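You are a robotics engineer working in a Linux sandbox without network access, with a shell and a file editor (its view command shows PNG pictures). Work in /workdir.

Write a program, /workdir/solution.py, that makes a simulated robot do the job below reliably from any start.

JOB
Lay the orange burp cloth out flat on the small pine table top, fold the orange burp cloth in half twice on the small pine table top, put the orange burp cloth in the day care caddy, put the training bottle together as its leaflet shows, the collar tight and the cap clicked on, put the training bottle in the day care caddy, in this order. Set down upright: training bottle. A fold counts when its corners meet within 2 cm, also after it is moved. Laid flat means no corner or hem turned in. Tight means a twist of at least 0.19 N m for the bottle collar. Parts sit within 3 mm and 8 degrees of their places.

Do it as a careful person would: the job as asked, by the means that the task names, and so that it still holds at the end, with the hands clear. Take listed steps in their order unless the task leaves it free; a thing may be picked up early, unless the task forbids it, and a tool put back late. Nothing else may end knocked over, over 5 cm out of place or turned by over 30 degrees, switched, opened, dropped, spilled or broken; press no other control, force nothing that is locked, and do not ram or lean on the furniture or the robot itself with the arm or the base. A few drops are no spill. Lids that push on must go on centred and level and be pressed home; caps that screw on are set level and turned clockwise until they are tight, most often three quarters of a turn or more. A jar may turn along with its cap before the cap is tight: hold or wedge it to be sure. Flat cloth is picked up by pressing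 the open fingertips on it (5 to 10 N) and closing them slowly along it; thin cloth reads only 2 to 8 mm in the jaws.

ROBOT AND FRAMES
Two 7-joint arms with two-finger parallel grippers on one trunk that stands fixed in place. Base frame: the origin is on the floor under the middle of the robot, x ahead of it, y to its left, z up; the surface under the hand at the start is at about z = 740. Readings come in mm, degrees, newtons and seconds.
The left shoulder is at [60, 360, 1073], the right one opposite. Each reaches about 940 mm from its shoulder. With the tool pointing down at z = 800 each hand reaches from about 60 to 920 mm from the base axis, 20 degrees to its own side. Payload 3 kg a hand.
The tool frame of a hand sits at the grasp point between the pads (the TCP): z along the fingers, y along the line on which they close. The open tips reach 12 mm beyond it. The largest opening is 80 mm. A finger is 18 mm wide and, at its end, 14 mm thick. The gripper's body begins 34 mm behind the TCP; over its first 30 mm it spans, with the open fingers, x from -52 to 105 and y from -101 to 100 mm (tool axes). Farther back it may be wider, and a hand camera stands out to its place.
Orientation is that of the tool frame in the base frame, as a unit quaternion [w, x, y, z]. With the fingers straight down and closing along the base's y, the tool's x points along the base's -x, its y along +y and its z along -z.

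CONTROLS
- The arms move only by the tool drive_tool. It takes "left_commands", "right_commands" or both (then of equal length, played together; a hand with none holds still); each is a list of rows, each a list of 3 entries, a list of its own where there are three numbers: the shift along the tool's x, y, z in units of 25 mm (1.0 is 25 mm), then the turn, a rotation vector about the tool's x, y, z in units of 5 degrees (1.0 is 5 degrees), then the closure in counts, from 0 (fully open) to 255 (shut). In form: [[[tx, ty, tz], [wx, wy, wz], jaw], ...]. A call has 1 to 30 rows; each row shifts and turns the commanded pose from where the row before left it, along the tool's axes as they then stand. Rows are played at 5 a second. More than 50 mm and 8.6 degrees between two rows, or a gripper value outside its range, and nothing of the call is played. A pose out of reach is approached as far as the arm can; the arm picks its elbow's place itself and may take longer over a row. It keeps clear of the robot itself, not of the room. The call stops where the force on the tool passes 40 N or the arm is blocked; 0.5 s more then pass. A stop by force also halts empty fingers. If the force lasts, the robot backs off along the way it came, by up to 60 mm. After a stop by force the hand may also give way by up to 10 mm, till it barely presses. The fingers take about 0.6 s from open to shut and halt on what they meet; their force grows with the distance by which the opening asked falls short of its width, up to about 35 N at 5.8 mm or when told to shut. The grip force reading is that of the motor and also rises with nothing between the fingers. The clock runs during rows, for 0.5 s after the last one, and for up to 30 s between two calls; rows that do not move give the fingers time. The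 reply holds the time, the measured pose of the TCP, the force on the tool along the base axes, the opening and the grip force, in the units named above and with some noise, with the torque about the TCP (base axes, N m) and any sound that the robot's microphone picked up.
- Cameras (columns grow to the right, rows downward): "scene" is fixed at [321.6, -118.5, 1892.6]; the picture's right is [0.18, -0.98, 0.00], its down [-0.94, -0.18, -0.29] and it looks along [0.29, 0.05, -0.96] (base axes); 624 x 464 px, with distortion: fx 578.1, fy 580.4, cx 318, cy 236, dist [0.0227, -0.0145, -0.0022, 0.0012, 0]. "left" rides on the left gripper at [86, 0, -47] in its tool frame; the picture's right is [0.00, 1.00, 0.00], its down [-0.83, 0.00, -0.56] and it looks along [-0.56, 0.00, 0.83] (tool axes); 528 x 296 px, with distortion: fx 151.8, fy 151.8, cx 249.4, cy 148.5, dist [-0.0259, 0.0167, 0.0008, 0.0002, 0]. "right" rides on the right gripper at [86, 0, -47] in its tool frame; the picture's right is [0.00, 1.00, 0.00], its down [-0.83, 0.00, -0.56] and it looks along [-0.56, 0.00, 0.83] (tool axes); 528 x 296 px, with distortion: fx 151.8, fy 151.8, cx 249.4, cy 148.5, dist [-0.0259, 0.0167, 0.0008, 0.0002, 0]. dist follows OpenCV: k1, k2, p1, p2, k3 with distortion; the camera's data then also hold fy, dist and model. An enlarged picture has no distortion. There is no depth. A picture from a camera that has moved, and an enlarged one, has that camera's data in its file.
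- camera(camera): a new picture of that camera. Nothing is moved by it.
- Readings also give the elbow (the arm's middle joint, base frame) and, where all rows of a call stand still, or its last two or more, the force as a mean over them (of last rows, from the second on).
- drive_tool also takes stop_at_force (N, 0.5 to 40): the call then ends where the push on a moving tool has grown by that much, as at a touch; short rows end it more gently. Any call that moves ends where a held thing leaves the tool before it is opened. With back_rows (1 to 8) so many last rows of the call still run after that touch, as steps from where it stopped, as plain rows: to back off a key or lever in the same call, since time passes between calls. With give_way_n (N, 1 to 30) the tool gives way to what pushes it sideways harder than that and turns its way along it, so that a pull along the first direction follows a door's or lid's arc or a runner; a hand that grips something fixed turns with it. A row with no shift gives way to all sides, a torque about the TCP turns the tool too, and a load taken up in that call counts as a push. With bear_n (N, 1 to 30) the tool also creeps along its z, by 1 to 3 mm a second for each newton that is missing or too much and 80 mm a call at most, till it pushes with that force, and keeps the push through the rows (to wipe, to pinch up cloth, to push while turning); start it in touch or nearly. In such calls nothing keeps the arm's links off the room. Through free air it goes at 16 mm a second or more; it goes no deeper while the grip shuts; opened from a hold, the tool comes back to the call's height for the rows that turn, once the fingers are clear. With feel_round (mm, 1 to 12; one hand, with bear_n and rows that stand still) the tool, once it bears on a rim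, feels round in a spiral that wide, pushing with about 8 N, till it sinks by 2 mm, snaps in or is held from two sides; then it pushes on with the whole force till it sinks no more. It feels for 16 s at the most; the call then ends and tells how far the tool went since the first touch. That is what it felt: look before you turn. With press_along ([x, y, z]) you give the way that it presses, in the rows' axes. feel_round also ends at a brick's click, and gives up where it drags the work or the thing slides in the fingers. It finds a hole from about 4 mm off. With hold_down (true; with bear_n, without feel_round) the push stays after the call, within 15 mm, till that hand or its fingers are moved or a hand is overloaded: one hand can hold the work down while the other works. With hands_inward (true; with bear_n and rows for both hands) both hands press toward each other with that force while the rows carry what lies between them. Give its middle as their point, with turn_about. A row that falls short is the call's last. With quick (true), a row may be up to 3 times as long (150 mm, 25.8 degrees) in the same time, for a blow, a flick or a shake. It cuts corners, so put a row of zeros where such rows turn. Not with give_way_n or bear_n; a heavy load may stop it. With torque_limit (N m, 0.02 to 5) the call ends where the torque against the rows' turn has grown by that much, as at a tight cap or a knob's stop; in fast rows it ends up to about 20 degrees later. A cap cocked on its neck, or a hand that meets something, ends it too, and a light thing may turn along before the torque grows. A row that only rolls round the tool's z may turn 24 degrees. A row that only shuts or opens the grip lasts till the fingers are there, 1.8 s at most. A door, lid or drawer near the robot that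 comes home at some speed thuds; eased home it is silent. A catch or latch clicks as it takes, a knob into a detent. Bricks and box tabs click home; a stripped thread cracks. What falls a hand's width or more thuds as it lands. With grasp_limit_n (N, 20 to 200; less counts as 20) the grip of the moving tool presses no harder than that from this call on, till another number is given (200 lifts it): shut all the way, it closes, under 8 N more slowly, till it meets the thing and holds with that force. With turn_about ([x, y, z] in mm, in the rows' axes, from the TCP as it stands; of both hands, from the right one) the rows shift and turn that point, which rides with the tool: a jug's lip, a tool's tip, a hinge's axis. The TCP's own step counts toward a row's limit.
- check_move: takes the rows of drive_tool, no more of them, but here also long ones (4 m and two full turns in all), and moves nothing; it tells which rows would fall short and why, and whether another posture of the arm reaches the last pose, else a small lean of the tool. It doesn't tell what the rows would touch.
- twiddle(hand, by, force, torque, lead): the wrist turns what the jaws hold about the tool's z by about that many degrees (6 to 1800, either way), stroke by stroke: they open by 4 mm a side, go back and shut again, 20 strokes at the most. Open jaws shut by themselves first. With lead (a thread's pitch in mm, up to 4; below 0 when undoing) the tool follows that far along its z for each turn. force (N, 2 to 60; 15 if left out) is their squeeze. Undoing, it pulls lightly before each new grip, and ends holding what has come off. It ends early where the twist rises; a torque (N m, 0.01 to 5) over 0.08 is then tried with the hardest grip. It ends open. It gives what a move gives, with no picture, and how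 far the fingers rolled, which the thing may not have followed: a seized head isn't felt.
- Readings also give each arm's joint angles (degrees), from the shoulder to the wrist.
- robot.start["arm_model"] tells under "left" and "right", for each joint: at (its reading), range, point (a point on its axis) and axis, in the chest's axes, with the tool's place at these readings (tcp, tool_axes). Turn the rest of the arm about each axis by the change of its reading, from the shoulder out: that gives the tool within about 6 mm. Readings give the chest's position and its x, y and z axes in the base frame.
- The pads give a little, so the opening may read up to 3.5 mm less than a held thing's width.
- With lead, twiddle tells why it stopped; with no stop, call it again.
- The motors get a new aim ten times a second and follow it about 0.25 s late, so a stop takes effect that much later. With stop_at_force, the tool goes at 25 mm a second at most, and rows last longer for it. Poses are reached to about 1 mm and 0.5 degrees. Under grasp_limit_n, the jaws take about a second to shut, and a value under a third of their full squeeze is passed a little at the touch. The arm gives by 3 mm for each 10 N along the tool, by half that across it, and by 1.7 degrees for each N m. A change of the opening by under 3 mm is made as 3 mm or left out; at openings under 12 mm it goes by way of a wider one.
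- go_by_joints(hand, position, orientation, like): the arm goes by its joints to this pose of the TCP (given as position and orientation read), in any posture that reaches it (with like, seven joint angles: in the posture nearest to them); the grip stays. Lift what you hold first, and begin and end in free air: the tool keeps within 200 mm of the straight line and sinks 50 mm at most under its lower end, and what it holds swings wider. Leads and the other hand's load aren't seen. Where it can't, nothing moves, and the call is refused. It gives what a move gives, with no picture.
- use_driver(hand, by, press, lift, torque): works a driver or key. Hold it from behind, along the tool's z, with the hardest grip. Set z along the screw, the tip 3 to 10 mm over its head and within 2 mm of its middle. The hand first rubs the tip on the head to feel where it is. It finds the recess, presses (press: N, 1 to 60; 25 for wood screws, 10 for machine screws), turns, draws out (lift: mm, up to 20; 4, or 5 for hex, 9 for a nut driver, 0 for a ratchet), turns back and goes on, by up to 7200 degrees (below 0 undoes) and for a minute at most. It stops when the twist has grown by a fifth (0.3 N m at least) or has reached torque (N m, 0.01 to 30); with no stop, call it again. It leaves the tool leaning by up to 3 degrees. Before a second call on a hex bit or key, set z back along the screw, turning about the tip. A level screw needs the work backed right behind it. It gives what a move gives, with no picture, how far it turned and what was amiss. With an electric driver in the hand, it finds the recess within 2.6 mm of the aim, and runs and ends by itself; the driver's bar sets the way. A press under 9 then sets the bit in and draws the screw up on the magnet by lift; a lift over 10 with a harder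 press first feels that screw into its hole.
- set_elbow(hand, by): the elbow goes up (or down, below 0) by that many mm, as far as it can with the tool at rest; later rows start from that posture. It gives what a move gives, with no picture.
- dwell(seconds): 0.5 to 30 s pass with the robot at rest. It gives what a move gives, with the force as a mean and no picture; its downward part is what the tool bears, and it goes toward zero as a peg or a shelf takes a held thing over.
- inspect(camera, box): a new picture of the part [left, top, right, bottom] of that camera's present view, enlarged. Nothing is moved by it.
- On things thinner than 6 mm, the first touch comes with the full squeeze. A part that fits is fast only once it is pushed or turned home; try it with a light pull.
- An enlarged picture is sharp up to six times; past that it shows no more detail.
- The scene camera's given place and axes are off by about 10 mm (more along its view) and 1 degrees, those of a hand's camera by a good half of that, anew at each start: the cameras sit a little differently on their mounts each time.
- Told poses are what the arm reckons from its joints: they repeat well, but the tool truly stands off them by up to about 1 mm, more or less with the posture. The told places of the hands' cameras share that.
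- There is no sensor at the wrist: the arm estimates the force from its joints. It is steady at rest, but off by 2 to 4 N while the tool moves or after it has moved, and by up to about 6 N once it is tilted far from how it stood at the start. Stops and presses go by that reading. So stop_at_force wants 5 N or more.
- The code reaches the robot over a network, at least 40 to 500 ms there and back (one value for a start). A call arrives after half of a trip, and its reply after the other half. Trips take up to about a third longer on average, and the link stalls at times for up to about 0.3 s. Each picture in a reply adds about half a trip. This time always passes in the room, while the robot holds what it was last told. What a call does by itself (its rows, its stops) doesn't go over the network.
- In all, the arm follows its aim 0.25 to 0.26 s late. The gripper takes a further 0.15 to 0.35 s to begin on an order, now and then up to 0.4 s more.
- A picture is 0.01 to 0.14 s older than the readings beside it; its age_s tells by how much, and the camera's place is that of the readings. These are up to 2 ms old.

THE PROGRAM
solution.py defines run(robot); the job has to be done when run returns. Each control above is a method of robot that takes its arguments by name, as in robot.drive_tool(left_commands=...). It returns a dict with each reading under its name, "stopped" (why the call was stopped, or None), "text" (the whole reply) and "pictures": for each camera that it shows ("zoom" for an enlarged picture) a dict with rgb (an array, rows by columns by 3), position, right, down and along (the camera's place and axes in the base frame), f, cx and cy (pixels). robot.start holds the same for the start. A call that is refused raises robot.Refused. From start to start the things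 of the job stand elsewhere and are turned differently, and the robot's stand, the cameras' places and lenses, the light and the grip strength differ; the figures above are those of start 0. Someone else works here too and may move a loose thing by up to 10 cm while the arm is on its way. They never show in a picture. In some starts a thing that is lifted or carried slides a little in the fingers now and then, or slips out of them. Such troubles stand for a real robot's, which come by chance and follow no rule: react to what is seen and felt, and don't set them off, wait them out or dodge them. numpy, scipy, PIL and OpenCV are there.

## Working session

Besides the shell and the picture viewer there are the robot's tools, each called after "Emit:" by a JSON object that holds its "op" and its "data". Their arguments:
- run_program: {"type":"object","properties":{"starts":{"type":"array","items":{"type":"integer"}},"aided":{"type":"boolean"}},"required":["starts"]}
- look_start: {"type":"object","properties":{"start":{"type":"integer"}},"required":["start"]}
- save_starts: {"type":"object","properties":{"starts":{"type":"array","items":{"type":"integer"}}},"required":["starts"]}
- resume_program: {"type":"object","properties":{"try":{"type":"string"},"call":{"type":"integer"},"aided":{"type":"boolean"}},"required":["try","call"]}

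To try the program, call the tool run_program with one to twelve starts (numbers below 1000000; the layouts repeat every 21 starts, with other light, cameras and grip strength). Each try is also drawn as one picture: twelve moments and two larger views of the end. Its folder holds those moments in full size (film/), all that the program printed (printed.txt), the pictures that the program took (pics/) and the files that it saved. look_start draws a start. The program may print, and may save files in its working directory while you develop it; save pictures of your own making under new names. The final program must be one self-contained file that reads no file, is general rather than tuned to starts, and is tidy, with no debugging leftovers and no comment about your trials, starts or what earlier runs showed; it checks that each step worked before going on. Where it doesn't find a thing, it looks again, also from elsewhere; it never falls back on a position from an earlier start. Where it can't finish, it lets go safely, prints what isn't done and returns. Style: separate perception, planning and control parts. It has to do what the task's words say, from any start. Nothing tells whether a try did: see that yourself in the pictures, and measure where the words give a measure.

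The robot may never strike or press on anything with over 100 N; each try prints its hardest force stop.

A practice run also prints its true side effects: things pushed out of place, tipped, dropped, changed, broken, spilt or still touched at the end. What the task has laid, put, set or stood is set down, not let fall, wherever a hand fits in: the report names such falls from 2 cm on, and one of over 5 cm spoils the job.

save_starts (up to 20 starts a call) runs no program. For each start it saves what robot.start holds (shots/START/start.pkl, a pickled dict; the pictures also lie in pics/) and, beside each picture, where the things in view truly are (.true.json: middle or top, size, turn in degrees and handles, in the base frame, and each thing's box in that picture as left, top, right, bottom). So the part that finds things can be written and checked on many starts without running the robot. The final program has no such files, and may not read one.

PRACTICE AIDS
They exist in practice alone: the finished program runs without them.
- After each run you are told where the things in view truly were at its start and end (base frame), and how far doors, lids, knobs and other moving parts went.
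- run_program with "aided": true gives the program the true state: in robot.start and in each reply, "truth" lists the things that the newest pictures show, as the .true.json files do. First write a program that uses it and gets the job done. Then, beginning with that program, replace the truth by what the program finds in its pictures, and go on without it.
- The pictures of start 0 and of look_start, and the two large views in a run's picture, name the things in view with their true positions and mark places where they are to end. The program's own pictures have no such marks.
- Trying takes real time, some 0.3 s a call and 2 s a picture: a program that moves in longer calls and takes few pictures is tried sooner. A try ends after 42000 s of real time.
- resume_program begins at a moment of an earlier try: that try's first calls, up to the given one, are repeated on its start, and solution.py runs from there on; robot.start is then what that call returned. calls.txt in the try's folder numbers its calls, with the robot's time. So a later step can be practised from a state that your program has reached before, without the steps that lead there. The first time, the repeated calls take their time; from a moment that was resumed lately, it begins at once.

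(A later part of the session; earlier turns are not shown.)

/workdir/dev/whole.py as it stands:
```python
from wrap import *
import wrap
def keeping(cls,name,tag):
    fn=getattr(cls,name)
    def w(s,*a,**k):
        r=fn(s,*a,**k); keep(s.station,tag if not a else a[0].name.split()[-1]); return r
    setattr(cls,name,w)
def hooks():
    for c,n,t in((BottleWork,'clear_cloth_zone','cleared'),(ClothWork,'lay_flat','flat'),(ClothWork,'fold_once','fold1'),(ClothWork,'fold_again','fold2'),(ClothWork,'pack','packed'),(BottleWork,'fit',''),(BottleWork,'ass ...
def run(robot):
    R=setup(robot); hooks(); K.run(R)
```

Emit:
{"op": "run_program", "data": {"starts": [370,376,385,374,347,362,318,371], "aided": true}}

```text
start 370: the program ran to its end; ended at 608 s after 378 calls; force stops 0; side effects: none; picture: runs/193_start370/film.png
truly, at the start (base frame, mm): orange burp cloth middle [556.0, -43.0, 751.0], its own corners [[452.0, -134.0, 744.0], [684.0, -219.0, 746.0], [660.0, 51.0, 741.0], [428.0, 133.0, 742.0]], 60% lying open; small pine table top top [710.0, -32.0, 740.0], turned 90.0 degrees; day caddy top [570.0, -345.0, 744.0], turned -90.0 degrees; training bottle middle [569.0, 264.0, 789.0], turned -131.0 degrees; name band middle [652.0, 155.0, 749.0], turned -127.0 degrees; handle ring middle [458.0, 305.0, 757.0], turned -78.0 degrees; air vent middle [766.0, 267.0, 751.0], turned -74.0 degrees; bottle nipple middle [493.0, 175.0, 758.0], turned -95.0 degrees; bottle collar middle [600.0, 369.0, 752.0], turned 12.0 degrees; travel cap middle [763.0, 345.0, 761.0], turned -23.0 degrees; day care caddy middle [570.0, -345.0, 770.0], turned -90.0 degrees; chocolate chip blondie middle [610.0, 533.0, 754.0], turned -93.0 degrees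; lemon bar middle [500.0, 533.0, 754.0], turned -89.0 degrees; small baking sheet middle [555.0, 570.0, 746.0], turned -90.0 degrees
truly, at the end (base frame, mm): orange burp cloth middle [581.0, -343.0, 747.0], its own corners [[489.0, -281.0, 745.0], [489.0, -284.0, 745.0], [490.0, -286.0, 748.0], [487.0, -279.0, 746.0]], 27% lying open; small pine table top top [710.0, -32.0, 740.0], turned 90.0 degrees; day caddy top [570.0, -345.0, 744.0], turned -90.0 degrees; training bottle middle [674.0, 320.0, 789.0], turned -134.0 degrees; name band middle [725.0, 208.0, 749.0], turned 59.0 degrees; handle ring middle [458.0, 305.0, 757.0], turned -78.0 degrees; air vent middle [766.0, 267.0, 751.0], turned -74.0 degrees; bottle nipple middle [546.0, 219.0, 758.0], turned -100.0 degrees; bottle collar middle [600.0, 369.0, 752.0], turned 12.0 degrees; travel cap middle [763.0, 345.0, 761.0], turned -23.0 degrees; day care caddy middle [570.0, -345.0, 770.0], turned -90.0 degrees; lemon bar middle [500.0, 533.0, 754.0], turned -89.0 degrees; fudge brownie middle [500.0, 608.0, 754.0], turned -87.0 degrees; chocolate chip blondie middle [610.0, 533.0, 754.0], turned -93.0 degrees; small baking sheet middle [555.0, 570.0, 746.0], turned -90.0 degrees
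Stopped: CLOTH OK.
Not done: put the bottle together; put the bottle in the caddy.

start 376: the program ran to its end; ended at 609 s after 405 calls; force stops 0; side effects: none; picture: runs/193_start376/film.png
truly, at the start (base frame, mm): orange burp cloth middle [588.0, -47.0, 751.0], its own corners [[495.0, -147.0, 741.0], [732.0, -209.0, 746.0], [683.0, 58.0, 741.0], [444.0, 117.0, 743.0]], 60% lying open; small pine table top top [710.0, -83.0, 740.0], turned 90.0 degrees; day caddy top [570.0, -395.0, 744.0], turned -90.0 degrees; training bottle middle [528.0, 190.0, 789.0], turned -166.0 degrees; name band middle [654.0, 95.0, 749.0], turned 82.0 degrees; handle ring middle [398.0, 199.0, 757.0], turned -121.0 degrees; air vent middle [493.0, 342.0, 751.0], turned -48.0 degrees; bottle nipple middle [623.0, 209.0, 758.0], turned -128.0 degrees; bottle collar middle [608.0, 298.0, 752.0], turned 83.0 degrees; travel cap middle [765.0, 359.0, 761.0], turned 167.0 degrees; day care caddy middle [570.0, -395.0, 770.0], turned -90.0 degrees; lemon bar middle [500.0, 483.0, 754.0], turned -89.0 degrees; chocolate chip blondie middle [610.0, 483.0, 754.0], turned -93.0 degrees; small baking sheet middle [555.0, 520.0, 746.0], turned -90.0 degrees; fudge brownie middle [500.0, 558.0, 754.0], turned -87.0 degrees; raspberry bar middle [610.0, 558.0, 754.0], turned -91.0 degrees
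truly, at the end (base frame, mm): orange burp cloth middle [580.0, -395.0, 747.0], its own corners [[485.0, -330.0, 746.0], [487.0, -332.0, 745.0], [494.0, -333.0, 748.0], [490.0, -329.0, 747.0]], 27% lying open; small pine table top top [710.0, -83.0, 740.0], turned 90.0 degrees; day caddy top [570.0, -395.0, 744.0], turned -90.0 degrees; training bottle middle [704.0, 262.0, 789.0], turned -164.0 degrees; name band middle [534.0, 182.0, 749.0], turned 85.0 degrees; handle ring middle [398.0, 199.0, 757.0], turned -121.0 degrees; air vent middle [493.0, 342.0, 751.0], turned -48.0 degrees; bottle nipple middle [623.0, 209.0, 758.0], turned -128.0 degrees; bottle collar middle [608.0, 298.0, 752.0], turned 83.0 degrees; travel cap middle [765.0, 359.0, 761.0], turned 167.0 degrees; day care caddy middle [570.0, -395.0, 770.0], turned -90.0 degrees; lemon bar middle [500.0, 483.0, 754.0], turned -89.0 degrees; fudge brownie middle [500.0, 558.0, 754.0], turned -87.0 degrees; small baking sheet middle [555.0, 520.0, 746.0], turned -90.0 degrees; chocolate chip blondie middle [610.0, 483.0, 754.0], turned -93.0 degrees; raspberry bar middle [610.0, 558.0, 754.0], turned -91.0 degrees
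Stopped: CLOTH OK.
Not done: put the bottle together; put the bottle in the caddy.

start 385: the program ran to its end; ended at 673 s after 386 calls; force stops 0; side effects: none; picture: runs/193_start385/film.png
truly, at the start (base frame, mm): orange burp cloth middle [543.0, -96.0, 751.0], its own corners [[462.0, -207.0, 741.0], [704.0, -242.0, 746.0], [626.0, 17.0, 741.0], [382.0, 50.0, 742.0]], 60% lying open; small pine table top top [710.0, -82.0, 740.0], turned 90.0 degrees; day caddy top [570.0, -395.0, 744.0], turned -90.0 degrees; training bottle middle [619.0, 233.0, 789.0], turned -97.0 degrees; name band middle [771.0, 39.0, 749.0], turned 101.0 degrees; handle ring middle [464.0, 280.0, 757.0], turned 34.0 degrees; air vent middle [587.0, 312.0, 751.0], turned -27.0 degrees; bottle nipple middle [442.0, 156.0, 758.0], turned -13.0 degrees; bottle collar middle [780.0, 288.0, 752.0], turned -25.0 degrees; travel cap middle [682.0, 316.0, 761.0], turned 10.0 degrees; brown pizza box left front ear middle [442.0, 751.0, 741.0], turned to -0.0 degrees (shut 90.0, open 0.0); brown pizza box front wall middle [560.0, 750.0, 741.0], turned to -0.0 degrees (shut 90.0, open 0.0); brown pizza box wall top middle [560.0, 720.0, 741.0], turned to -0.0 degrees (shut 90.0, open 0.0); brown pizza box left side middle [441.0, 873.0, 741.0], turned to 0.0 degrees (shut 90.0, open 0.0); brown pizza box inner wall middle [560.0, 691.0, 741.0], turned to -0.0 degrees (shut 90.0, open 0.0); brown pizza box middle [560.0, 874.0, 741.0], turned 0.0 degrees
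truly, at the end (base frame, mm): orange burp cloth middle [581.0, -405.0, 746.0], its own corners [[484.0, -352.0, 746.0], [484.0, -352.0, 745.0], [491.0, -352.0, 749.0], [486.0, -347.0, 748.0]], 27% lying open; small pine table top top [710.0, -82.0, 740.0], turned 90.0 degrees; day caddy top [570.0, -395.0, 744.0], turned -90.0 degrees; training bottle middle [753.0, 202.0, 789.0], turned -97.0 degrees; name band middle [771.0, 39.0, 749.0], turned 101.0 degrees; handle ring middle [464.0, 280.0, 757.0], turned 34.0 degrees; air vent middle [587.0, 312.0, 751.0], turned -27.0 degrees; bottle nipple middle [415.0, 171.0, 758.0], turned -13.0 degrees; bottle collar middle [780.0, 288.0, 752.0], turned -25.0 degrees; travel cap middle [682.0, 316.0, 761.0], turned 10.0 degrees; day care caddy middle [570.0, -395.0, 770.0], turned -90.0 degrees; lemon bar middle [500.0, 483.0, 754.0], turned -89.0 degrees; fudge brownie middle [500.0, 558.0, 754.0], turned -87.0 degrees; small baking sheet middle [555.0, 520.0, 746.0], turned -90.0 degrees; chocolate chip blondie middle [610.0, 483.0, 754.0], turned -93.0 degrees; raspberry bar middle [610.0, 558.0, 754.0], turned -91.0 degrees
truly, parts that move: brown pizza box left front ear turns from 90 (shut) to 0 (open) degrees: -0 at the start, -0 to -0 on the way, -0 at the end; brown pizza box front wall turns from 90 (shut) to 0 (open) degrees: -0 at the start, -0 to -0 on the way, -0 at the end; brown pizza box wall top turns from 90 (shut) to 0 (open) degrees: -0 at the start, -0 to -0 on the way, -0 at the end; brown pizza box left side turns from 90 (shut) to 0 (open) degrees: 0 at the start, 0 to 0 on the way, 0 at the end; brown pizza box inner wall turns from 90 (shut) to 0 (open) degrees: -0 at the start, -0 to -0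 on the way, -0 at the end
Stopped: CLOTH OK.
Not done: put the bottle together; put the bottle in the caddy.

start 374: the program ran to its end; ended at 709 s after 462 calls; force stops 0; side effects: none; picture: runs/193_start374/film.png
truly, at the start (base frame, mm): orange burp cloth middle [599.0, -58.0, 751.0], its own corners [[517.0, -168.0, 741.0], [760.0, -204.0, 746.0], [682.0, 55.0, 741.0], [438.0, 88.0, 742.0]], 60% lying open; small pine table top top [710.0, -32.0, 740.0], turned 90.0 degrees; day caddy top [570.0, -345.0, 744.0], turned -90.0 degrees; training bottle middle [622.0, 214.0, 789.0], turned 67.0 degrees; name band middle [742.0, 233.0, 749.0], turned -68.0 degrees; handle ring middle [391.0, 377.0, 757.0], turned 31.0 degrees; air vent middle [411.0, 252.0, 751.0], turned -122.0 degrees; bottle nipple middle [876.0, 249.0, 758.0], turned -173.0 degrees; bottle collar middle [511.0, 201.0, 752.0], turned 62.0 degrees; travel cap middle [571.0, 375.0, 761.0], turned 60.0 degrees; lemon bar middle [500.0, 533.0, 754.0], turned -89.0 degrees; chocolate chip blondie middle [610.0, 533.0, 754.0], turned -93.0 degrees; small baking sheet middle [555.0, 570.0, 746.0], turned -90.0 degrees; fudge brownie middle [500.0, 608.0, 754.0], turned -87.0 degrees; day care caddy middle [570.0, -345.0, 770.0], turned -90.0 degrees; raspberry bar middle [610.0, 608.0, 754.0], turned -91.0 degrees
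truly, at the end (base frame, mm): orange burp cloth middle [579.0, -348.0, 747.0], its own corners [[487.0, -282.0, 745.0], [487.0, -288.0, 745.0], [494.0, -285.0, 747.0], [490.0, -280.0, 746.0]], 26% lying open; small pine table top top [710.0, -32.0, 740.0], turned 90.0 degrees; day caddy top [570.0, -345.0, 744.0], turned -90.0 degrees; training bottle middle [664.0, 323.0, 789.0], turned 67.0 degrees; name band middle [742.0, 233.0, 749.0], turned -68.0 degrees; handle ring middle [391.0, 377.0, 757.0], turned 31.0 degrees; air vent middle [411.0, 252.0, 751.0], turned -122.0 degrees; bottle nipple middle [876.0, 249.0, 758.0], turned -173.0 degrees; bottle collar middle [514.0, 231.0, 752.0], turned 65.0 degrees; travel cap middle [571.0, 375.0, 761.0], turned 60.0 degrees; day care caddy middle [570.0, -345.0, 770.0], turned -90.0 degrees; lemon bar middle [500.0, 533.0, 754.0], turned -89.0 degrees; fudge brownie middle [500.0, 608.0, 754.0], turned -87.0 degrees; chocolate chip blondie middle [610.0, 533.0, 754.0], turned -93.0 degrees; small baking sheet middle [555.0, 570.0, 746.0], turned -90.0 degrees
Stopped: CLOTH OK.
Not done: put the bottle together; put the bottle in the caddy.

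start 347: the program ran to its end; ended at 455 s after 282 calls; force stops 0; side effects: none; picture: runs/193_start347/film.png
truly, at the start (base frame, mm): orange burp cloth middle [462.0, -102.0, 751.0], its own corners [[378.0, -211.0, 741.0], [620.0, -252.0, 746.0], [548.0, 9.0, 741.0], [304.0, 48.0, 742.0]], 61% lying open; small pine table top top [610.0, -82.0, 740.0], turned 90.0 degrees; day caddy top [470.0, -395.0, 744.0], turned -90.0 degrees; training bottle middle [324.0, 375.0, 789.0], turned -84.0 degrees; name band middle [615.0, 84.0, 749.0], turned -51.0 degrees; handle ring middle [320.0, 225.0, 757.0], turned 69.0 degrees; air vent middle [414.0, 267.0, 751.0], turned 94.0 degrees; bottle nipple middle [486.0, 169.0, 758.0], turned -80.0 degrees; bottle collar middle [490.0, 271.0, 752.0], turned 68.0 degrees; travel cap middle [630.0, 255.0, 761.0], turned -151.0 degrees; bottle leaflet middle [813.0, -128.0, 873.0], turned -88.0 degrees; chocolate chip blondie middle [510.0, 483.0, 754.0], turned -93.0 degrees; day care caddy middle [470.0, -395.0, 770.0], turned -90.0 degrees; lemon bar middle [400.0, 483.0, 754.0], turned -89.0 degrees; small baking sheet middle [455.0, 520.0, 746.0], turned -90.0 degrees; raspberry bar middle [510.0, 558.0, 754.0], turned -91.0 degrees
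truly, at the end (base frame, mm): orange burp cloth middle [476.0, -394.0, 747.0], its own corners [[385.0, -334.0, 746.0], [384.0, -335.0, 745.0], [386.0, -336.0, 748.0], [384.0, -333.0, 747.0]], 27% lying open; small pine table top top [610.0, -82.0, 740.0], turned 90.0 degrees; day caddy top [470.0, -395.0, 744.0], turned -90.0 degrees; training bottle middle [324.0, 375.0, 789.0], turned -84.0 degrees; name band middle [727.0, 220.0, 749.0], turned -167.0 degrees; handle ring middle [320.0, 225.0, 757.0], turned 69.0 degrees; air vent middle [414.0, 267.0, 751.0], turned 94.0 degrees; bottle nipple middle [486.0, 169.0, 758.0], turned -80.0 degrees; bottle collar middle [490.0, 271.0, 752.0], turned 68.0 degrees; travel cap middle [630.0, 255.0, 761.0], turned -151.0 degrees; lemon bar middle [400.0, 483.0, 754.0], turned -89.0 degrees; day care caddy middle [470.0, -395.0, 770.0], turned -90.0 degrees; chocolate chip blondie middle [510.0, 483.0, 754.0], turned -93.0 degrees; small baking sheet middle [455.0, 520.0, 746.0], turned -90.0 degrees; fudge brownie middle [400.0, 558.0, 754.0], turned -87.0 degrees; raspberry bar middle [510.0, 558.0, 754.0], turned -91.0 degrees
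Stopped: CLOTH OK.
Not done: put the bottle together; put the bottle in the caddy.

start 362: the program ran to its end; ended at 575 s after 372 calls; force stops 0; side effects: none; picture: runs/193_start362/film.png
truly, at the start (base frame, mm): orange burp cloth middle [485.0, -97.0, 751.0], its own corners [[389.0, -194.0, 741.0], [624.0, -265.0, 746.0], [583.0, 4.0, 741.0], [345.0, 69.0, 742.0]], 61% lying open; small pine table top top [610.0, -82.0, 740.0], turned 90.0 degrees; day caddy top [470.0, -395.0, 744.0], turned -90.0 degrees; training bottle middle [489.0, 293.0, 789.0], turned 127.0 degrees; name band middle [617.0, 69.0, 749.0], turned -101.0 degrees; handle ring middle [346.0, 198.0, 757.0], turned -93.0 degrees; air vent middle [348.0, 321.0, 751.0], turned 83.0 degrees; bottle nipple middle [476.0, 174.0, 758.0], turned 34.0 degrees; bottle collar middle [698.0, 290.0, 752.0], turned -43.0 degrees; travel cap middle [695.0, 205.0, 761.0], turned -86.0 degrees; day care caddy middle [470.0, -395.0, 770.0], turned -90.0 degrees; chocolate chip blondie middle [510.0, 483.0, 754.0], turned -93.0 degrees; lemon bar middle [400.0, 483.0, 754.0], turned -89.0 degrees; small baking sheet middle [455.0, 520.0, 746.0], turned -90.0 degrees; raspberry bar middle [510.0, 558.0, 754.0], turned -91.0 degrees; bottle leaflet middle [849.0, 17.0, 873.0], turned -88.0 degrees
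truly, at the end (base frame, mm): orange burp cloth middle [480.0, -396.0, 747.0], its own corners [[386.0, -336.0, 745.0], [386.0, -339.0, 745.0], [391.0, -338.0, 748.0], [388.0, -332.0, 747.0]], 26% lying open; small pine table top top [610.0, -82.0, 740.0], turned 90.0 degrees; day caddy top [470.0, -395.0, 744.0], turned -90.0 degrees; training bottle middle [489.0, 293.0, 789.0], turned 127.0 degrees; name band middle [596.0, 179.0, 749.0], turned -42.0 degrees; handle ring middle [345.0, 211.0, 757.0], turned -94.0 degrees; air vent middle [348.0, 321.0, 751.0], turned 83.0 degrees; bottle nipple middle [476.0, 174.0, 758.0], turned 34.0 degrees; bottle collar middle [698.0, 290.0, 752.0], turned -43.0 degrees; travel cap middle [695.0, 205.0, 761.0], turned -86.0 degrees; lemon bar middle [400.0, 483.0, 754.0], turned -89.0 degrees; day care caddy middle [470.0, -395.0, 770.0], turned -90.0 degrees; chocolate chip blondie middle [510.0, 483.0, 754.0], turned -93.0 degrees; small baking sheet middle [455.0, 520.0, 746.0], turned -90.0 degrees; fudge brownie middle [400.0, 558.0, 754.0], turned -87.0 degrees; raspberry bar middle [510.0, 558.0, 754.0], turned -91.0 degrees
truly, parts that move: brown pizza box inner wall turns from 90 (shut) to 0 (open) degrees: -0 at the start, -0 to -0 on the way, -0 at the end
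Stopped: CLOTH OK.
Not done: put the bottle together; put the bottle in the caddy.

start 318: the program ran to its end; ended at 519 s after 323 calls; force stops 0; side effects: none; picture: runs/193_start318/film.png
truly, at the start (base frame, mm): orange burp cloth middle [606.0, -146.0, 751.0], its own corners [[528.0, -259.0, 741.0], [770.0, -289.0, 746.0], [686.0, -31.0, 741.0], [441.0, -4.0, 742.0]], 60% lying open; small pine table top top [710.0, -133.0, 740.0], turned 90.0 degrees; day caddy top [570.0, -445.0, 744.0], turned -90.0 degrees; training bottle middle [756.0, 320.0, 789.0], turned 176.0 degrees; name band middle [693.0, 62.0, 749.0], turned -1.0 degrees; handle ring middle [422.0, 105.0, 757.0], turned 21.0 degrees; air vent middle [541.0, 259.0, 751.0], turned 96.0 degrees; bottle nipple middle [579.0, 53.0, 758.0], turned 32.0 degrees; bottle collar middle [608.0, 163.0, 752.0], turned 122.0 degrees; travel cap middle [701.0, 217.0, 761.0], turned -115.0 degrees; day care caddy middle [570.0, -445.0, 770.0], turned -90.0 degrees; chocolate chip blondie middle [610.0, 432.0, 754.0], turned -93.0 degrees; lemon bar middle [500.0, 432.0, 754.0], turned -89.0 degrees
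truly, at the end (base frame, mm): orange burp cloth middle [582.0, -447.0, 746.0], its own corners [[488.0, -385.0, 746.0], [488.0, -387.0, 745.0], [495.0, -386.0, 749.0], [491.0, -381.0, 749.0]], 27% lying open; small pine table top top [710.0, -133.0, 740.0], turned 90.0 degrees; day caddy top [570.0, -445.0, 744.0], turned -90.0 degrees; training bottle middle [756.0, 320.0, 789.0], turned 176.0 degrees; name band middle [445.0, 289.0, 749.0], turned 74.0 degrees; handle ring middle [393.0, 160.0, 757.0], turned 25.0 degrees; air vent middle [541.0, 259.0, 751.0], turned 96.0 degrees; bottle nipple middle [514.0, 181.0, 758.0], turned 31.0 degrees; bottle collar middle [608.0, 163.0, 752.0], turned 122.0 degrees; travel cap middle [701.0, 217.0, 761.0], turned -115.0 degrees; day care caddy middle [570.0, -445.0, 770.0], turned -90.0 degrees; lemon bar middle [500.0, 432.0, 754.0], turned -89.0 degrees; fudge brownie middle [500.0, 507.0, 754.0], turned -87.0 degrees; small baking sheet middle [555.0, 470.0, 746.0], turned -90.0 degrees; chocolate chip blondie middle [610.0, 432.0, 754.0], turned -93.0 degrees; raspberry bar middle [610.0, 507.0, 754.0], turned -91.0 degrees
Stopped: CLOTH OK.
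Not done: put the bottle together; put the bottle in the caddy.

start 371: the program ran to its end; ended at 471 s after 307 calls; force stops 0; side effects: none; picture: runs/193_start371/film.png
truly, at the start (base frame, mm): orange burp cloth middle [629.0, -56.0, 751.0], its own corners [[536.0, -158.0, 741.0], [773.0, -219.0, 746.0], [724.0, 48.0, 741.0], [485.0, 107.0, 742.0]], 61% lying open; small pine table top top [710.0, -82.0, 740.0], turned 90.0 degrees; day caddy top [570.0, -395.0, 744.0], turned -90.0 degrees; training bottle middle [846.0, 275.0, 789.0], turned 49.0 degrees; name band middle [564.0, 142.0, 749.0], turned 95.0 degrees; handle ring middle [457.0, 260.0, 757.0], turned -81.0 degrees; air vent middle [542.0, 219.0, 751.0], turned -109.0 degrees; bottle nipple middle [411.0, 132.0, 758.0], turned -76.0 degrees; bottle collar middle [728.0, 118.0, 752.0], turned 86.0 degrees; travel cap middle [735.0, 286.0, 761.0], turned 0.0 degrees; bottle leaflet middle [881.0, -146.0, 873.0], turned -92.0 degrees; day care caddy middle [570.0, -395.0, 770.0], turned -90.0 degrees; chocolate chip blondie middle [610.0, 483.0, 754.0], turned -93.0 degrees; lemon bar middle [500.0, 483.0, 754.0], turned -89.0 degrees
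truly, at the end (base frame, mm): orange burp cloth middle [582.0, -389.0, 747.0], its own corners [[491.0, -333.0, 745.0], [488.0, -337.0, 745.0], [490.0, -335.0, 749.0], [482.0, -333.0, 748.0]], 26% lying open; small pine table top top [710.0, -82.0, 740.0], turned 90.0 degrees; day caddy top [570.0, -395.0, 744.0], turned -90.0 degrees; training bottle middle [846.0, 275.0, 789.0], turned 49.0 degrees; name band middle [635.0, 180.0, 749.0], turned 102.0 degrees; handle ring middle [457.0, 260.0, 757.0], turned -81.0 degrees; air vent middle [542.0, 219.0, 751.0], turned -109.0 degrees; bottle nipple middle [574.0, 299.0, 758.0], turned -79.0 degrees; bottle collar middle [728.0, 118.0, 752.0], turned 86.0 degrees; travel cap middle [735.0, 286.0, 761.0], turned 0.0 degrees; day care caddy middle [570.0, -395.0, 770.0], turned -90.0 degrees; lemon bar middle [500.0, 483.0, 754.0], turned -89.0 degrees; fudge brownie middle [500.0, 558.0, 754.0], turned -87.0 degrees; small baking sheet middle [555.0, 520.0, 746.0], turned -90.0 degrees; chocolate chip blondie middle [610.0, 483.0, 754.0], turned -93.0 degrees; raspberry bar middle [610.0, 558.0, 754.0], turned -91.0 degrees
Stopped: CLOTH OK.
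Not done: put the bottle together; put the bottle in the caddy.
```

```bash
cd /workdir; for d in runs/193_*; do echo "== $d"; grep -h "find_halves\|pinched_evenly" $d/steps.log | sed 's/.*-> //' | tr '\n' ' '; echo; grep -B1 -h " fold_once\| fold_again\| lay_flat" $d/steps.log | grep find_cloth | sed 's/ find_cloth.*-> \([0-9.]*\) .* top/ \1 top/' | tr '\n' ';'; echo; done
```

```text
== runs/193_start318
(115.56 120.18) (114.25 119.00) (117.30 121.19) (115.42 119.85) True 
174 0.966 top 745 0.96 gaps [272, 277, 466];210 0.496 top 756 0.51 gaps [5, 5, 378];268 0.260 top 758 0.28 gaps [4, 7, 10];
== runs/193_start347
(112.27 120.31) (111.57 121.13) (116.63 121.32) (114.29 121.02) True 
103 0.962 top 747 0.98 gaps [269, 279, 464];140 0.494 top 756 0.52 gaps [1, 2, 378];203 0.260 top 758 0.26 gaps [1, 4, 5];
== runs/193_start362
(114.17 125.27) (111.48 123.40) (118.91 122.89) (117.58 121.49) True 
189 0.963 top 748 0.98 gaps [269, 278, 465];228 0.493 top 757 0.5 gaps [7, 4, 378];292 0.259 top 760 0.28 gaps [5, 8, 11];
== runs/193_start370
(114.17 119.35) (110.29 120.21) (116.90 119.70) (113.09 121.02) False (110.72 123.44) (108.16 73.77) (117.93 121.29) (114.49 120.58) True 
155 0.965 top 746 0.98 gaps [274, 277, 468];208 0.980 top 750 1.0 gaps [267, 274, 463];247 0.502 top 758 0.52 gaps [6, 6, 377];305 0.261 top 758 0.26 gaps [4, 8, 8];
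== runs/193_start371
(114.80 119.25) (113.51 120.16) (116.51 119.28) (115.05 120.81) True 
157 0.966 top 744 0.97 gaps [274, 277, 468];193 0.498 top 757 0.51 gaps [5, 5, 379];251 0.263 top 759 0.27 gaps [5, 9, 11];
== runs/193_start374
(112.24 126.13) (109.90 125.33) (120.32 122.51) (90.59 131.26) False (112.32 121.80) (85.68 121.15) (114.23 121.91) (89.43 129.84) False (115.30 122.44) (113.50 119.95) (117.67 122.58) (113.25 120.58) True 
141 0.968 top 746 1.0 gaps [274, 276, 466];220 0.991 top 748 1.0 gaps [270, 277, 466];296 0.986 top 751 1.0 gaps [270, 276, 468];332 0.501 top 758 0.5 gaps [5, 8, 381];390 0.261 top 757 0.27 gaps [5, 7, 9];
== runs/193_start376
(114.26 122.20) (94.38 124.75) (116.60 122.16) (96.93 133.20) False (112.63 124.83) (113.83 121.48) (118.66 121.72) (116.44 121.62) True 
157 0.970 top 745 0.97 gaps [273, 275, 466];233 0.990 top 747 1.0 gaps [271, 275, 465];273 0.503 top 757 0.52 gaps [2, 9, 381];331 0.263 top 759 0.28 gaps [2, 7, 7];
== runs/193_start385
(112.69 123.26) (114.40 120.13) (117.03 121.37) (115.20 120.35) False (111.02 122.56) (113.29 118.91) (117.45 120.76) (114.57 120.97) True 
138 0.970 top 745 0.98 gaps [272, 275, 467];217 0.986 top 747 1.0 gaps [270, 274, 466];256 0.501 top 756 0.52 gaps [4, 4, 377];314 0.260 top 757 0.27 gaps [2, 7, 7];
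```

```bash
cd /workdir; ls; ls src dev | head -120; grep -n "pinched_evenly" -n src/*.py; wc -l src/*.py
```

```text
data
dev
pics
runs
shots
solution.py
src
start0
view
dev:
__pycache__
asm.py
bench.py
bl.sh
cl.py
cl.sh
clothonly.py
clothx.py
collect.py
devlib.py
drawn.py
drawn2.py
drawn3.py
drawn4.py
drawn5.py
e1.py
e2.py
e3.py
e4.py
e5.py
e6.py
e_tmp.py
ed.py
edge.py
elbow.py
emu.py
f1rel.py
f1stat.py
f2.py
flatpics.py
foldpics.py
folds.sh
fs.py
fs2.py
fs3.py
last.sh
layouts.py
lib0.py
low.py
mont.py
paths.txt
peek.py
pic_at.py
pin.py
pin2.py
pin3.py
pincal.py
plot.py
q.py
queue.json
quiet.txt
rel.py
results.txt
sheet.py
show.sh
side.py
slip.py
sp.sh
st.sh
t_arm.py
t_cal.py
t_cloth.py
t_col.py
t_edge.py
t_false.py
t_grain.py
t_grain2.py
t_hem.py
t_hem2.py
t_hem3.py
t_hem4.py
t_hem5.py
t_hem6.py
t_hem7.py
t_hem8.py
t_hem9.py
t_lie.py
t_look.py
t_near.py
t_over.py
t_pad.py
t_plan.py
t_prof.py
t_prof2.py
t_scene.py
t_sit.py
t_sit2.py
t_top.py
t_true.py
t_up.py
t_w.py
top.py
use.sh
wall.py
whole.py
wrap.py
x1.py
x2.py

src:
10_base.py
20_control.py
30_vision.py
40_things.py
50_planning.py
60_station.py
70_cloth.py
80_bottle.py
90_run.py
src/70_cloth.py:111:    def pinched_evenly(self, hands, slack):
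src/70_cloth.py:128:                if self.pinch(ways, 48.0) and self.take_up(pinches) and self.pinched_evenly(ways, slack):
   120 src/10_base.py
   106 src/20_control.py
   233 src/30_vision.py
   361 src/40_things.py
   460 src/50_planning.py
   194 src/60_station.py
   261 src/70_cloth.py
   423 src/80_bottle.py
    31 src/90_run.py
  2189 total
```

```bash
cd /workdir; cat src/70_cloth.py
```

```text
# ======================================================================================
# The job: the cloth
# ======================================================================================

STRIP_SIZE = CLOTH_SIZE * [0.5, 1.0]
FOLDED_SIZE = CLOTH_SIZE / 2
STRIP_OVERHANG, STACK_OVERHANG = 17.3, 19.8
USUAL_DROOP = 2.0
SCOOP_ROLLS = (25.0, 22.0, 19.0, 16.0)


class ClothWork:
    """Spreads the cloth, folds it twice and lays it into the caddy."""

    def __init__(self, station):
        self.station, self.arms, self.eyes, self.scene = station, station.arms, station.eyes, station.scene
        self.cloth = self.doubted = None

    # ---------------------------------------------------------------- looking at it and sliding it

    def look(self, expected=None, yaw=0.0, distance=340.0):
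        """Measures the cloth from above: close up where it is expected, else from high over the table."""
        table, places = self.scene.table, self.scene.places
        self.station.rest(LEFT)
        if expected is not None:
            half = (expected.high - expected.low) / 2 + 45
            view = self.station.look_down(RIGHT, expected.centre, distance, yaw, 22.0, expected.centre, half)
            self.cloth = find_cloth(view, expected.centre, half, places)
            if self.cloth is not None:
                return self.cloth
        x, y = max(self.scene.front + 230, 500.0), table.centre[1]
        for lookout in ((x, y), (x - 100, y), (x + 80, y), (x, y - 150), (x, y + 150)):
            view = self.station.look_down(RIGHT, lookout, 440.0, 0.0, 20.0)
            rough = find_cloth(view, table.centre, TABLE_SIZE / 2 + [80, 0], places)
            if rough is not None:
                centre, half = rough.box.centre, (rough.box.high - rough.box.low) / 2 + 25
                self.cloth = find_cloth(self.eyes.look(RIGHT, centre, half), centre, half, places) or rough
                return self.cloth
        raise Trouble("the cloth was not found")

    def press(self, starts, opening):
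        """Sets the fingertips on the cloth, unless a last look shows that it has moved; returns whether it did."""
        for hand in (RIGHT, LEFT):
            if hand in starts:
                self.station.travel(hand, at_height(starts[hand], HOVER_Z), opening)
            else:
                self.station.rest(hand)
        confirmed = self.doubted and np.abs(self.doubted.corners - self.cloth.corners).max() < 6
        if not confirmed and any(cloth_has_moved(self.eyes.look(hand), self.cloth, start[:2], self.scene.places)
                                 for hand, start in starts.items()):
            self.doubted = self.cloth
            return False
        self.arms.move_together({hand: shifted(start, dz=36) for hand, start in starts.items()}, step=25.0)
        self.arms.try_move({hand: [shifted(start, dz=12)] for hand, start in starts.items()}, step=8.0)
        for hand in starts:
            self.station.touch_down(hand, ON_CLOTH_Z - 15)
        return True

    def slide(self, ways, opening, step):
        """Presses on the cloth at each way's first pose and slides it through the others; returns whether it did."""
        if not self.press({hand: way[0] for hand, way in ways.items()}, opening):
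            return False
        self.arms.hold(ways, 2, bear_n=5)
        for leg in list(zip(*ways.values()))[1:]:
            goals = {hand: [at_height(p, self.arms.pose(hand)[2])] for hand, p in zip(ways, leg)}
            self.arms.try_move(goals, step=step, turn=4.0, bear_n=5)
        self.station.lift(ways, HOVER_Z - ON_CLOTH_Z)
        return True

    # ---------------------------------------------------------------- spreading it

    def lies_flat(self, least_area):
        corners = self.cloth.corners
        sides = np.linalg.norm(np.roll(corners, -1, axis=0) - corners, axis=1)
        diagonals = np.linalg.norm(corners[:2] - corners[2:], axis=1)
        return (self.cloth.area > least_area * CLOTH_SIZE.prod() and np.abs(sides - np.tile(CLOTH_SIZE, 2)).max() < 9
                and diagonals.min() > np.linalg.norm(CLOTH_SIZE) - 9)

    def lay_flat(self):
        """Pulls opposite corners apart, one diagonal at a time, till the cloth lies flat where it is to be folded."""
        flat = plan_flat_cloth(self.scene)
        self.look()
        for pulls in range(9):
            misses = np.linalg.norm(self.cloth.corners - flat.corners, axis=1)
            in_place = misses.max() < 25 and self.cloth.box.low[1] > flat.low[1] - 9
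            if in_place and self.lies_flat(np.interp(pulls, (3, 6), (0.96, 0.943))):
                return
            self.slide(plan_spreading(self.scene, self.cloth, flat), 0.0, 6.0)
            self.look(flat, distance=380.0)
        raise Trouble("the cloth did not come to lie flat")

    # ---------------------------------------------------------------- folding it

    def is_held_by(self, hands):
        return all(0.6 < self.arms.opening(hand) < 9 for hand in hands)

    def pinch(self, hands, opening):
        """Closes the fingertips along the cloth that they press on; returns whether all hands hold some of it."""
        self.arms.hold(hands, 3, bear_n=11, grasp_limit_n=200)
        for _ in range(4):
            rows = [((0, 0, 0), (0, 0, 0), width) for width in [*np.arange(opening - 8, 1, -8.0), 0.0, 0.0, 0.0, 0.0]]
            with suppress(Dropped):
                self.arms.drive({hand: rows for hand in hands}, bear_n=11)
            opening = max(self.arms.opening(hand) for hand in hands)
            if opening < 4:
                break
        return self.is_held_by(hands)

    def pinched_evenly(self, hands, slack):
        """Whether the two halves reach equally far from each pinch, with no pleat or snag in either."""
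        halves = (find_halves(self.eyes.look(hand), self.arms.pose(hand), self.cloth.box.yaw) for hand in hands)
        return all(near + far > 229 - slack and abs(far - near - 2 * PINCH_BIAS) < 8 + slack for near, far in halves)

    def take_up(self, pinches):
        """Raises the pinches, so that jaws which stuck on the table can shut; returns whether all still hold."""
        with suppress(Dropped):
            self.arms.try_move({hand: [shifted(pinch, dz=15)] for hand, pinch in pinches.items()}, step=5.0)
        return self.is_held_by(pinches)

    def fold_once(self):
        """Lifts the cloth by its middle line and lays the two hanging halves down on each other."""
        for slack in (0.0, 0.0, 1.5, 3.0, 4.5, 6.0):
            ways = plan_first_fold(self.scene, self.cloth)
            pinches = {hand: way[0] for hand, way in ways.items()}
            if self.press(pinches, 48.0):
                if self.pinch(ways, 48.0) and self.take_up(pinches) and self.pinched_evenly(ways, slack):
                    break
                self.arms.set_opening(ways, 64.0, rows=3, bear_n=5)
                self.station.lift(ways, HOVER_Z - ON_CLOTH_Z)
            self.lay_flat()
        else:
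            raise Trouble("the cloth could not be pinched up evenly")
        for leg in range(1, len(ways[RIGHT]) - 1):
            self.arms.try_move({hand: [way[leg]] for hand, way in ways.items()}, step=14.0)
        self.arms.set_opening(ways, 14.0)
        self.arms.try_move({hand: way[-1:] for hand, way in ways.items()}, step=6.0)
        self.station.lift(ways, 130.0)
        self.check_fold(self.look(Box(self.cloth.box.centre + [10, 0], STRIP_SIZE)), STRIP_SIZE)

    @staticmethod
    def check_fold(cloth, size):
        misfit = np.abs(np.sort(cloth.box.size) - size)
        if (misfit > np.maximum(0.085 * size, 20)).any() or cloth.area < 0.85 * size.prod():
            raise Trouble("the corners of the fold do not meet")

    def turn_to_edge(self, turn, wanted):
        """Turns the cloth by about that angle so that it lies lengthways, its hems as far as wanted over the edge."""
        half, caddy_side = self.cloth.box.size.max() / 2, self.scene.caddy.high[1]
        y, length = plan_edge_place(self.scene), 0.0
        pivot = np.array([self.scene.front + max(half, 150.0), max(y, caddy_side + half + 30)])
        for slack in np.arange(2.0, 6.1, 0.5):
            box = self.cloth.box
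            turn = wrap(-box.yaw - (0.0 if box.size[0] > box.size[1] else 90.0), turn, 180.0)
            twist = turn + np.clip(0.7 * turn, -4, 4)
            goal = np.array([self.scene.front - wanted + box.size.max() / 2, y])
            if abs(turn) >= 20:
                way, step = [(pivot, 0.1 * twist), (pivot, twist), (goal, twist)], 8.0
            else:
                overhang, length = self.measure_overhang(length)
                if max(abs(turn), abs(overhang - wanted)) < slack and abs(box.centre[1] - y) < 20:
                    return overhang
                goal[0] = box.centre[0] + overhang - wanted
                way, step = [(goal, twist if abs(turn) > 2 else 0.0)], 3.0
            if self.slide({RIGHT: [pose(xy, ON_CLOTH_Z, yaw) for xy, yaw in [(box.centre, 0.0), *way]]}, 78.0, step):
                turn = 0.0
            self.look(Box(goal, np.sort(box.size)[::-1]), 90.0, 280.0)
        raise Trouble("the cloth could not be brought to the table's edge")

    def measure_overhang(self, length):
        """How far the hems stand out over the front edge, and the cloth's length, which is at least the given one.

        Hems that droop look short from above, so what is missing of the length on the table counts as well.
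        """
        edge = np.array([self.scene.front, self.cloth.box.centre[1]])
        lookout = (max(edge[0], 270.0), edge[1])
        view = self.station.look_down(RIGHT, lookout, 230.0, 90.0, 22.0, edge, np.array([60, 135]))
        self.scene.table.centre[0] += find_front_edge(view, self.scene.table, edge[1]) - self.scene.front
        seen = find_hem(view, np.array([self.scene.front + 60, edge[1]]), 180.0, 100.0) - 60
        on_table = self.cloth.far_hem - self.scene.front
        return max(seen, length - on_table - USUAL_DROOP), max(length, seen + on_table)

    def work_far_finger(self, tip, roll, opening):
        """Opens or shuts the right hand while its near fingertip stays at tip; the jaws are told two rows ahead."""
        start = self.arms.asked_opening[RIGHT]
        widths = list(np.linspace(start, opening, 1 + int(np.ceil(abs(opening - start) / 10)))[1:])
        self.arms.follow({RIGHT: [scooping(tip, roll, width) for width in [start] * 2 + widths]},
                         widths + [opening] * 2, grasp_limit_n=200)

    def scoop(self, x, y):
        """Grips the hems over the edge at x from below and above; returns the tips' place, or None."""
        for roll in SCOOP_ROLLS:
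            tips = plan_scoop(x, y, roll)
            way = [scooping(tip, roll, FULL_OPENING) for tip in tips]
            self.station.travel(RIGHT, way[0], FULL_OPENING)
            if self.arms.can_follow(RIGHT, [shifted(p, dx=-4) for p in way]):
                break
        else:
            raise Trouble("the table's front edge is out of reach")
        self.arms.move(RIGHT, way[1], step=20.0)
        if self.arms.try_move({RIGHT: way[2:]}, step=7.0, stop_at_force=12.0) is None:
            self.work_far_finger(tips[-1], roll, 0.0)
            if 1.0 < self.arms.opening(RIGHT) < 9.0:
                return tips[-1]
            self.arms.set_opening([RIGHT], max(30.0, self.arms.opening(RIGHT)))
        here = self.arms.pose(RIGHT)
        self.arms.try_move({RIGHT: [shifted(here, dx=-6), shifted(here, dx=min(-6.0, way[0][0] - here[0]), dz=15),
                                    way[0]]}, step=10.0)
        return None

    def scoop_at_edge(self, turn, wanted, choose_y):
        """Turns the hems to the edge and grips them where choose_y says; returns that place and the overhang."""
        for margin in (0.0, 2.0, 3.0):
            overhang = self.turn_to_edge(turn, wanted)
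            held = self.scoop(self.scene.front - margin, choose_y(self.cloth))
            if held is not None:
                return held, overhang
            turn = 0.0
            self.look(self.cloth.box, 90.0, 280.0)
        raise Trouble("the cloth's hems could not be gripped")

    def fold_again(self):
        """Takes one end of the strip and rolls it over onto the other end.

        What the closing jaws draw in brings the far end nearer and lengthens the hems that they hold.
        """
        held, overhang = self.scoop_at_edge(90.0, STRIP_OVERHANG, lambda it: it.middle_at(self.scene.front + 12) - 13.5)
        far_corner = self.cloth.corners[1]
        goal = np.array([far_corner[0] - overhang - 6, self.cloth.middle_at(far_corner[0] - 24) - 15.5, TABLE_Z + 16])
        self.arms.try_move({RIGHT: plan_second_fold(held, goal)[0]}, step=16.0, turn=7.0)
        view = self.eyes.look(RIGHT, far_corner + [-15, 14], 50.0)
        drawn = np.clip(60 - find_hem(view, far_corner + [-60, 14], 0.0, 20.0), 0, 30)
        goal[0] -= 2 * drawn
        self.arms.try_move({RIGHT: plan_second_fold(held, goal)[1]}, step=16.0, turn=7.0)
        self.work_far_finger(goal, 0.0, 16 + drawn)
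        self.arms.try_move({RIGHT: [scooping(goal + [24 + drawn, 0, 0], 12.0, 16 + drawn)]}, step=5.0)
        self.station.lift([RIGHT], 100.0)
        self.check_fold(self.look(Box(far_corner + [-93, 68], FOLDED_SIZE[::-1]), 90.0, 280.0), FOLDED_SIZE)

    def fold(self):
        self.fold_once()
        self.fold_again()

    # ---------------------------------------------------------------- packing it

    def pack(self):
        """Lifts the folded cloth by all its hems, so that they stay together, and lays it into the caddy."""
        self.station.locate_caddy()
        held, overhang = self.scoop_at_edge(180.0, STACK_OVERHANG, lambda it: it.corners[3, 1] - 52)
        way = plan_laying_in(self.scene.caddy, FOLDED_SIZE[1] - overhang - 3)
        self.arms.try_move({RIGHT: plan_lifting(held)}, step=16.0)
        self.arms.straighten(RIGHT)
        self.arms.move(RIGHT, way[0], step=25.0)
        self.arms.straighten(RIGHT)
        self.arms.try_move({RIGHT: way[1:-2]}, step=12.0)
        self.arms.follow({RIGHT: list(np.linspace(way[-3], way[-2], 4))}, [12.0, 20.0, 28.0, 36.0])
        self.arms.try_move({RIGHT: way[-1:]}, step=7.0)
        self.station.lift([RIGHT], 150.0)
        self.check_fold(self.station.look_into_caddy(), FOLDED_SIZE)
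        self.scene.cloth_on_table = False
```

```bash
cd /workdir; grep -n "PINCH_BIAS" src/*.py; grep -n "def find_halves" -A32 src/*.py; cat dev/pin2.py; cat dev/pincal.py; ls runs | tail -12
```

```text
src/50_planning.py:10:CARRY_HEIGHT, PINCH_BIAS = 14.0, 5.0
src/50_planning.py:397:        options = ([pose(middles[hand] + (ahead - PINCH_BIAS) * along - inset * outward, ON_CLOTH_Z + 0.15 * lean + up,
src/70_cloth.py:114:        return all(near + far > 229 - slack and abs(far - near - 2 * PINCH_BIAS) < 8 + slack for near, far in halves)
src/40_things.py:340:def find_halves(view, pinch, direction):
src/40_things.py-341-    """How far the cloth reaches back and ahead from a pinching hand's pose, in a lane that the caddy does not hide."""
src/40_things.py-342-    steps = np.arange(70.0, 150.0)
src/40_things.py-343-    hidden = np.maximum(view.likeness(CADDY), view.rgb.max(2) < 30)
src/40_things.py-344-    for inset in range(14, 80, 8):
src/40_things.py-345-        lanes = np.array([lane(pinch[:2] + inset * heading(pinch[3]), direction + turn, steps, 16.0)
src/40_things.py-346-                          for turn in (180.0, 0.0)])
src/40_things.py-347-        if np.nan_to_num(view.sample(hidden, lanes, TABLE_Z + 2, WHOLE_PICTURE)).mean() < 0.03:
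src/40_things.py-348-            break
src/40_things.py-349-    seen = view.sample(view.redness.clip(-0.03, 0.17), lanes, TABLE_Z + 2, WHOLE_PICTURE)
src/40_things.py-350-    return [find_step(-profile, steps)[0] for profile in mean_of_seen(seen, 8, axis=1)]
src/40_things.py-351-
src/40_things.py-352-
src/40_things.py-353-def cloth_has_moved(view, cloth, centre, places):
src/40_things.py-354-    """Whether the cloth's outline near centre differs from what it was."""
src/40_things.py-355-    grid = Grid.around(centre, 90.0, 3.0)
src/40_things.py-356-    seen = cloth_on_grid(view, grid, places)
src/40_things.py-357-    known = np.zeros(seen.shape, np.uint8)
src/40_things.py-358-    cv2.fillPoly(known, [np.round((cloth.outline - grid.low) / grid.pitch).astype(np.int32)[:, ::-1]], 1)
src/40_things.py-359-    missing = ndimage.binary_erosion(known, iterations=3, border_value=1) & (seen < 0.2)
src/40_things.py-360-    extra = ~ndimage.binary_dilation(known, iterations=8) & (seen > 0.8)
src/40_things.py-361-    return ndimage.binary_opening(missing | extra, iterations=1).sum() * grid.pitch ** 2 > 500
from pin import *
d='/workdir/runs/'+sys.argv[1]; F=files(d); P=[f for f in F if f.endswith(sys.argv[2]+'.png') and tcp(f)[2]<765]
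W=Image.new('RGB',(1590,600))
for k,f in enumerate(P[:6]): W.paste(Image.open(f),(k%3*530,k//3*300)); print(f,handpose(f,sys.argv[2]).round(1))
W.save('/workdir/view/a.png')
from whole import *
import whole,clothonly
def run(robot):
    tu,pe,n=ClothWork.take_up,ClothWork.pinched_evenly,[0]
    def take_up(s,p): pe(s,p,99.); return tu(s,p)
    def evenly(s,h,slack):
        n[0]+=1; r=pe(s,h,slack+14); return r and not (n[0]==1 and int(os.getcwd().split('start')[1][:3])%3==1)
    ClothWork.take_up=take_up; ClothWork.pinched_evenly=evenly; clothonly.run(robot)
191_start385
191_start386
191_start387
192_start376
193_start318
193_start347
193_start362
193_start370
193_start371
193_start374
193_start376
193_start385
```

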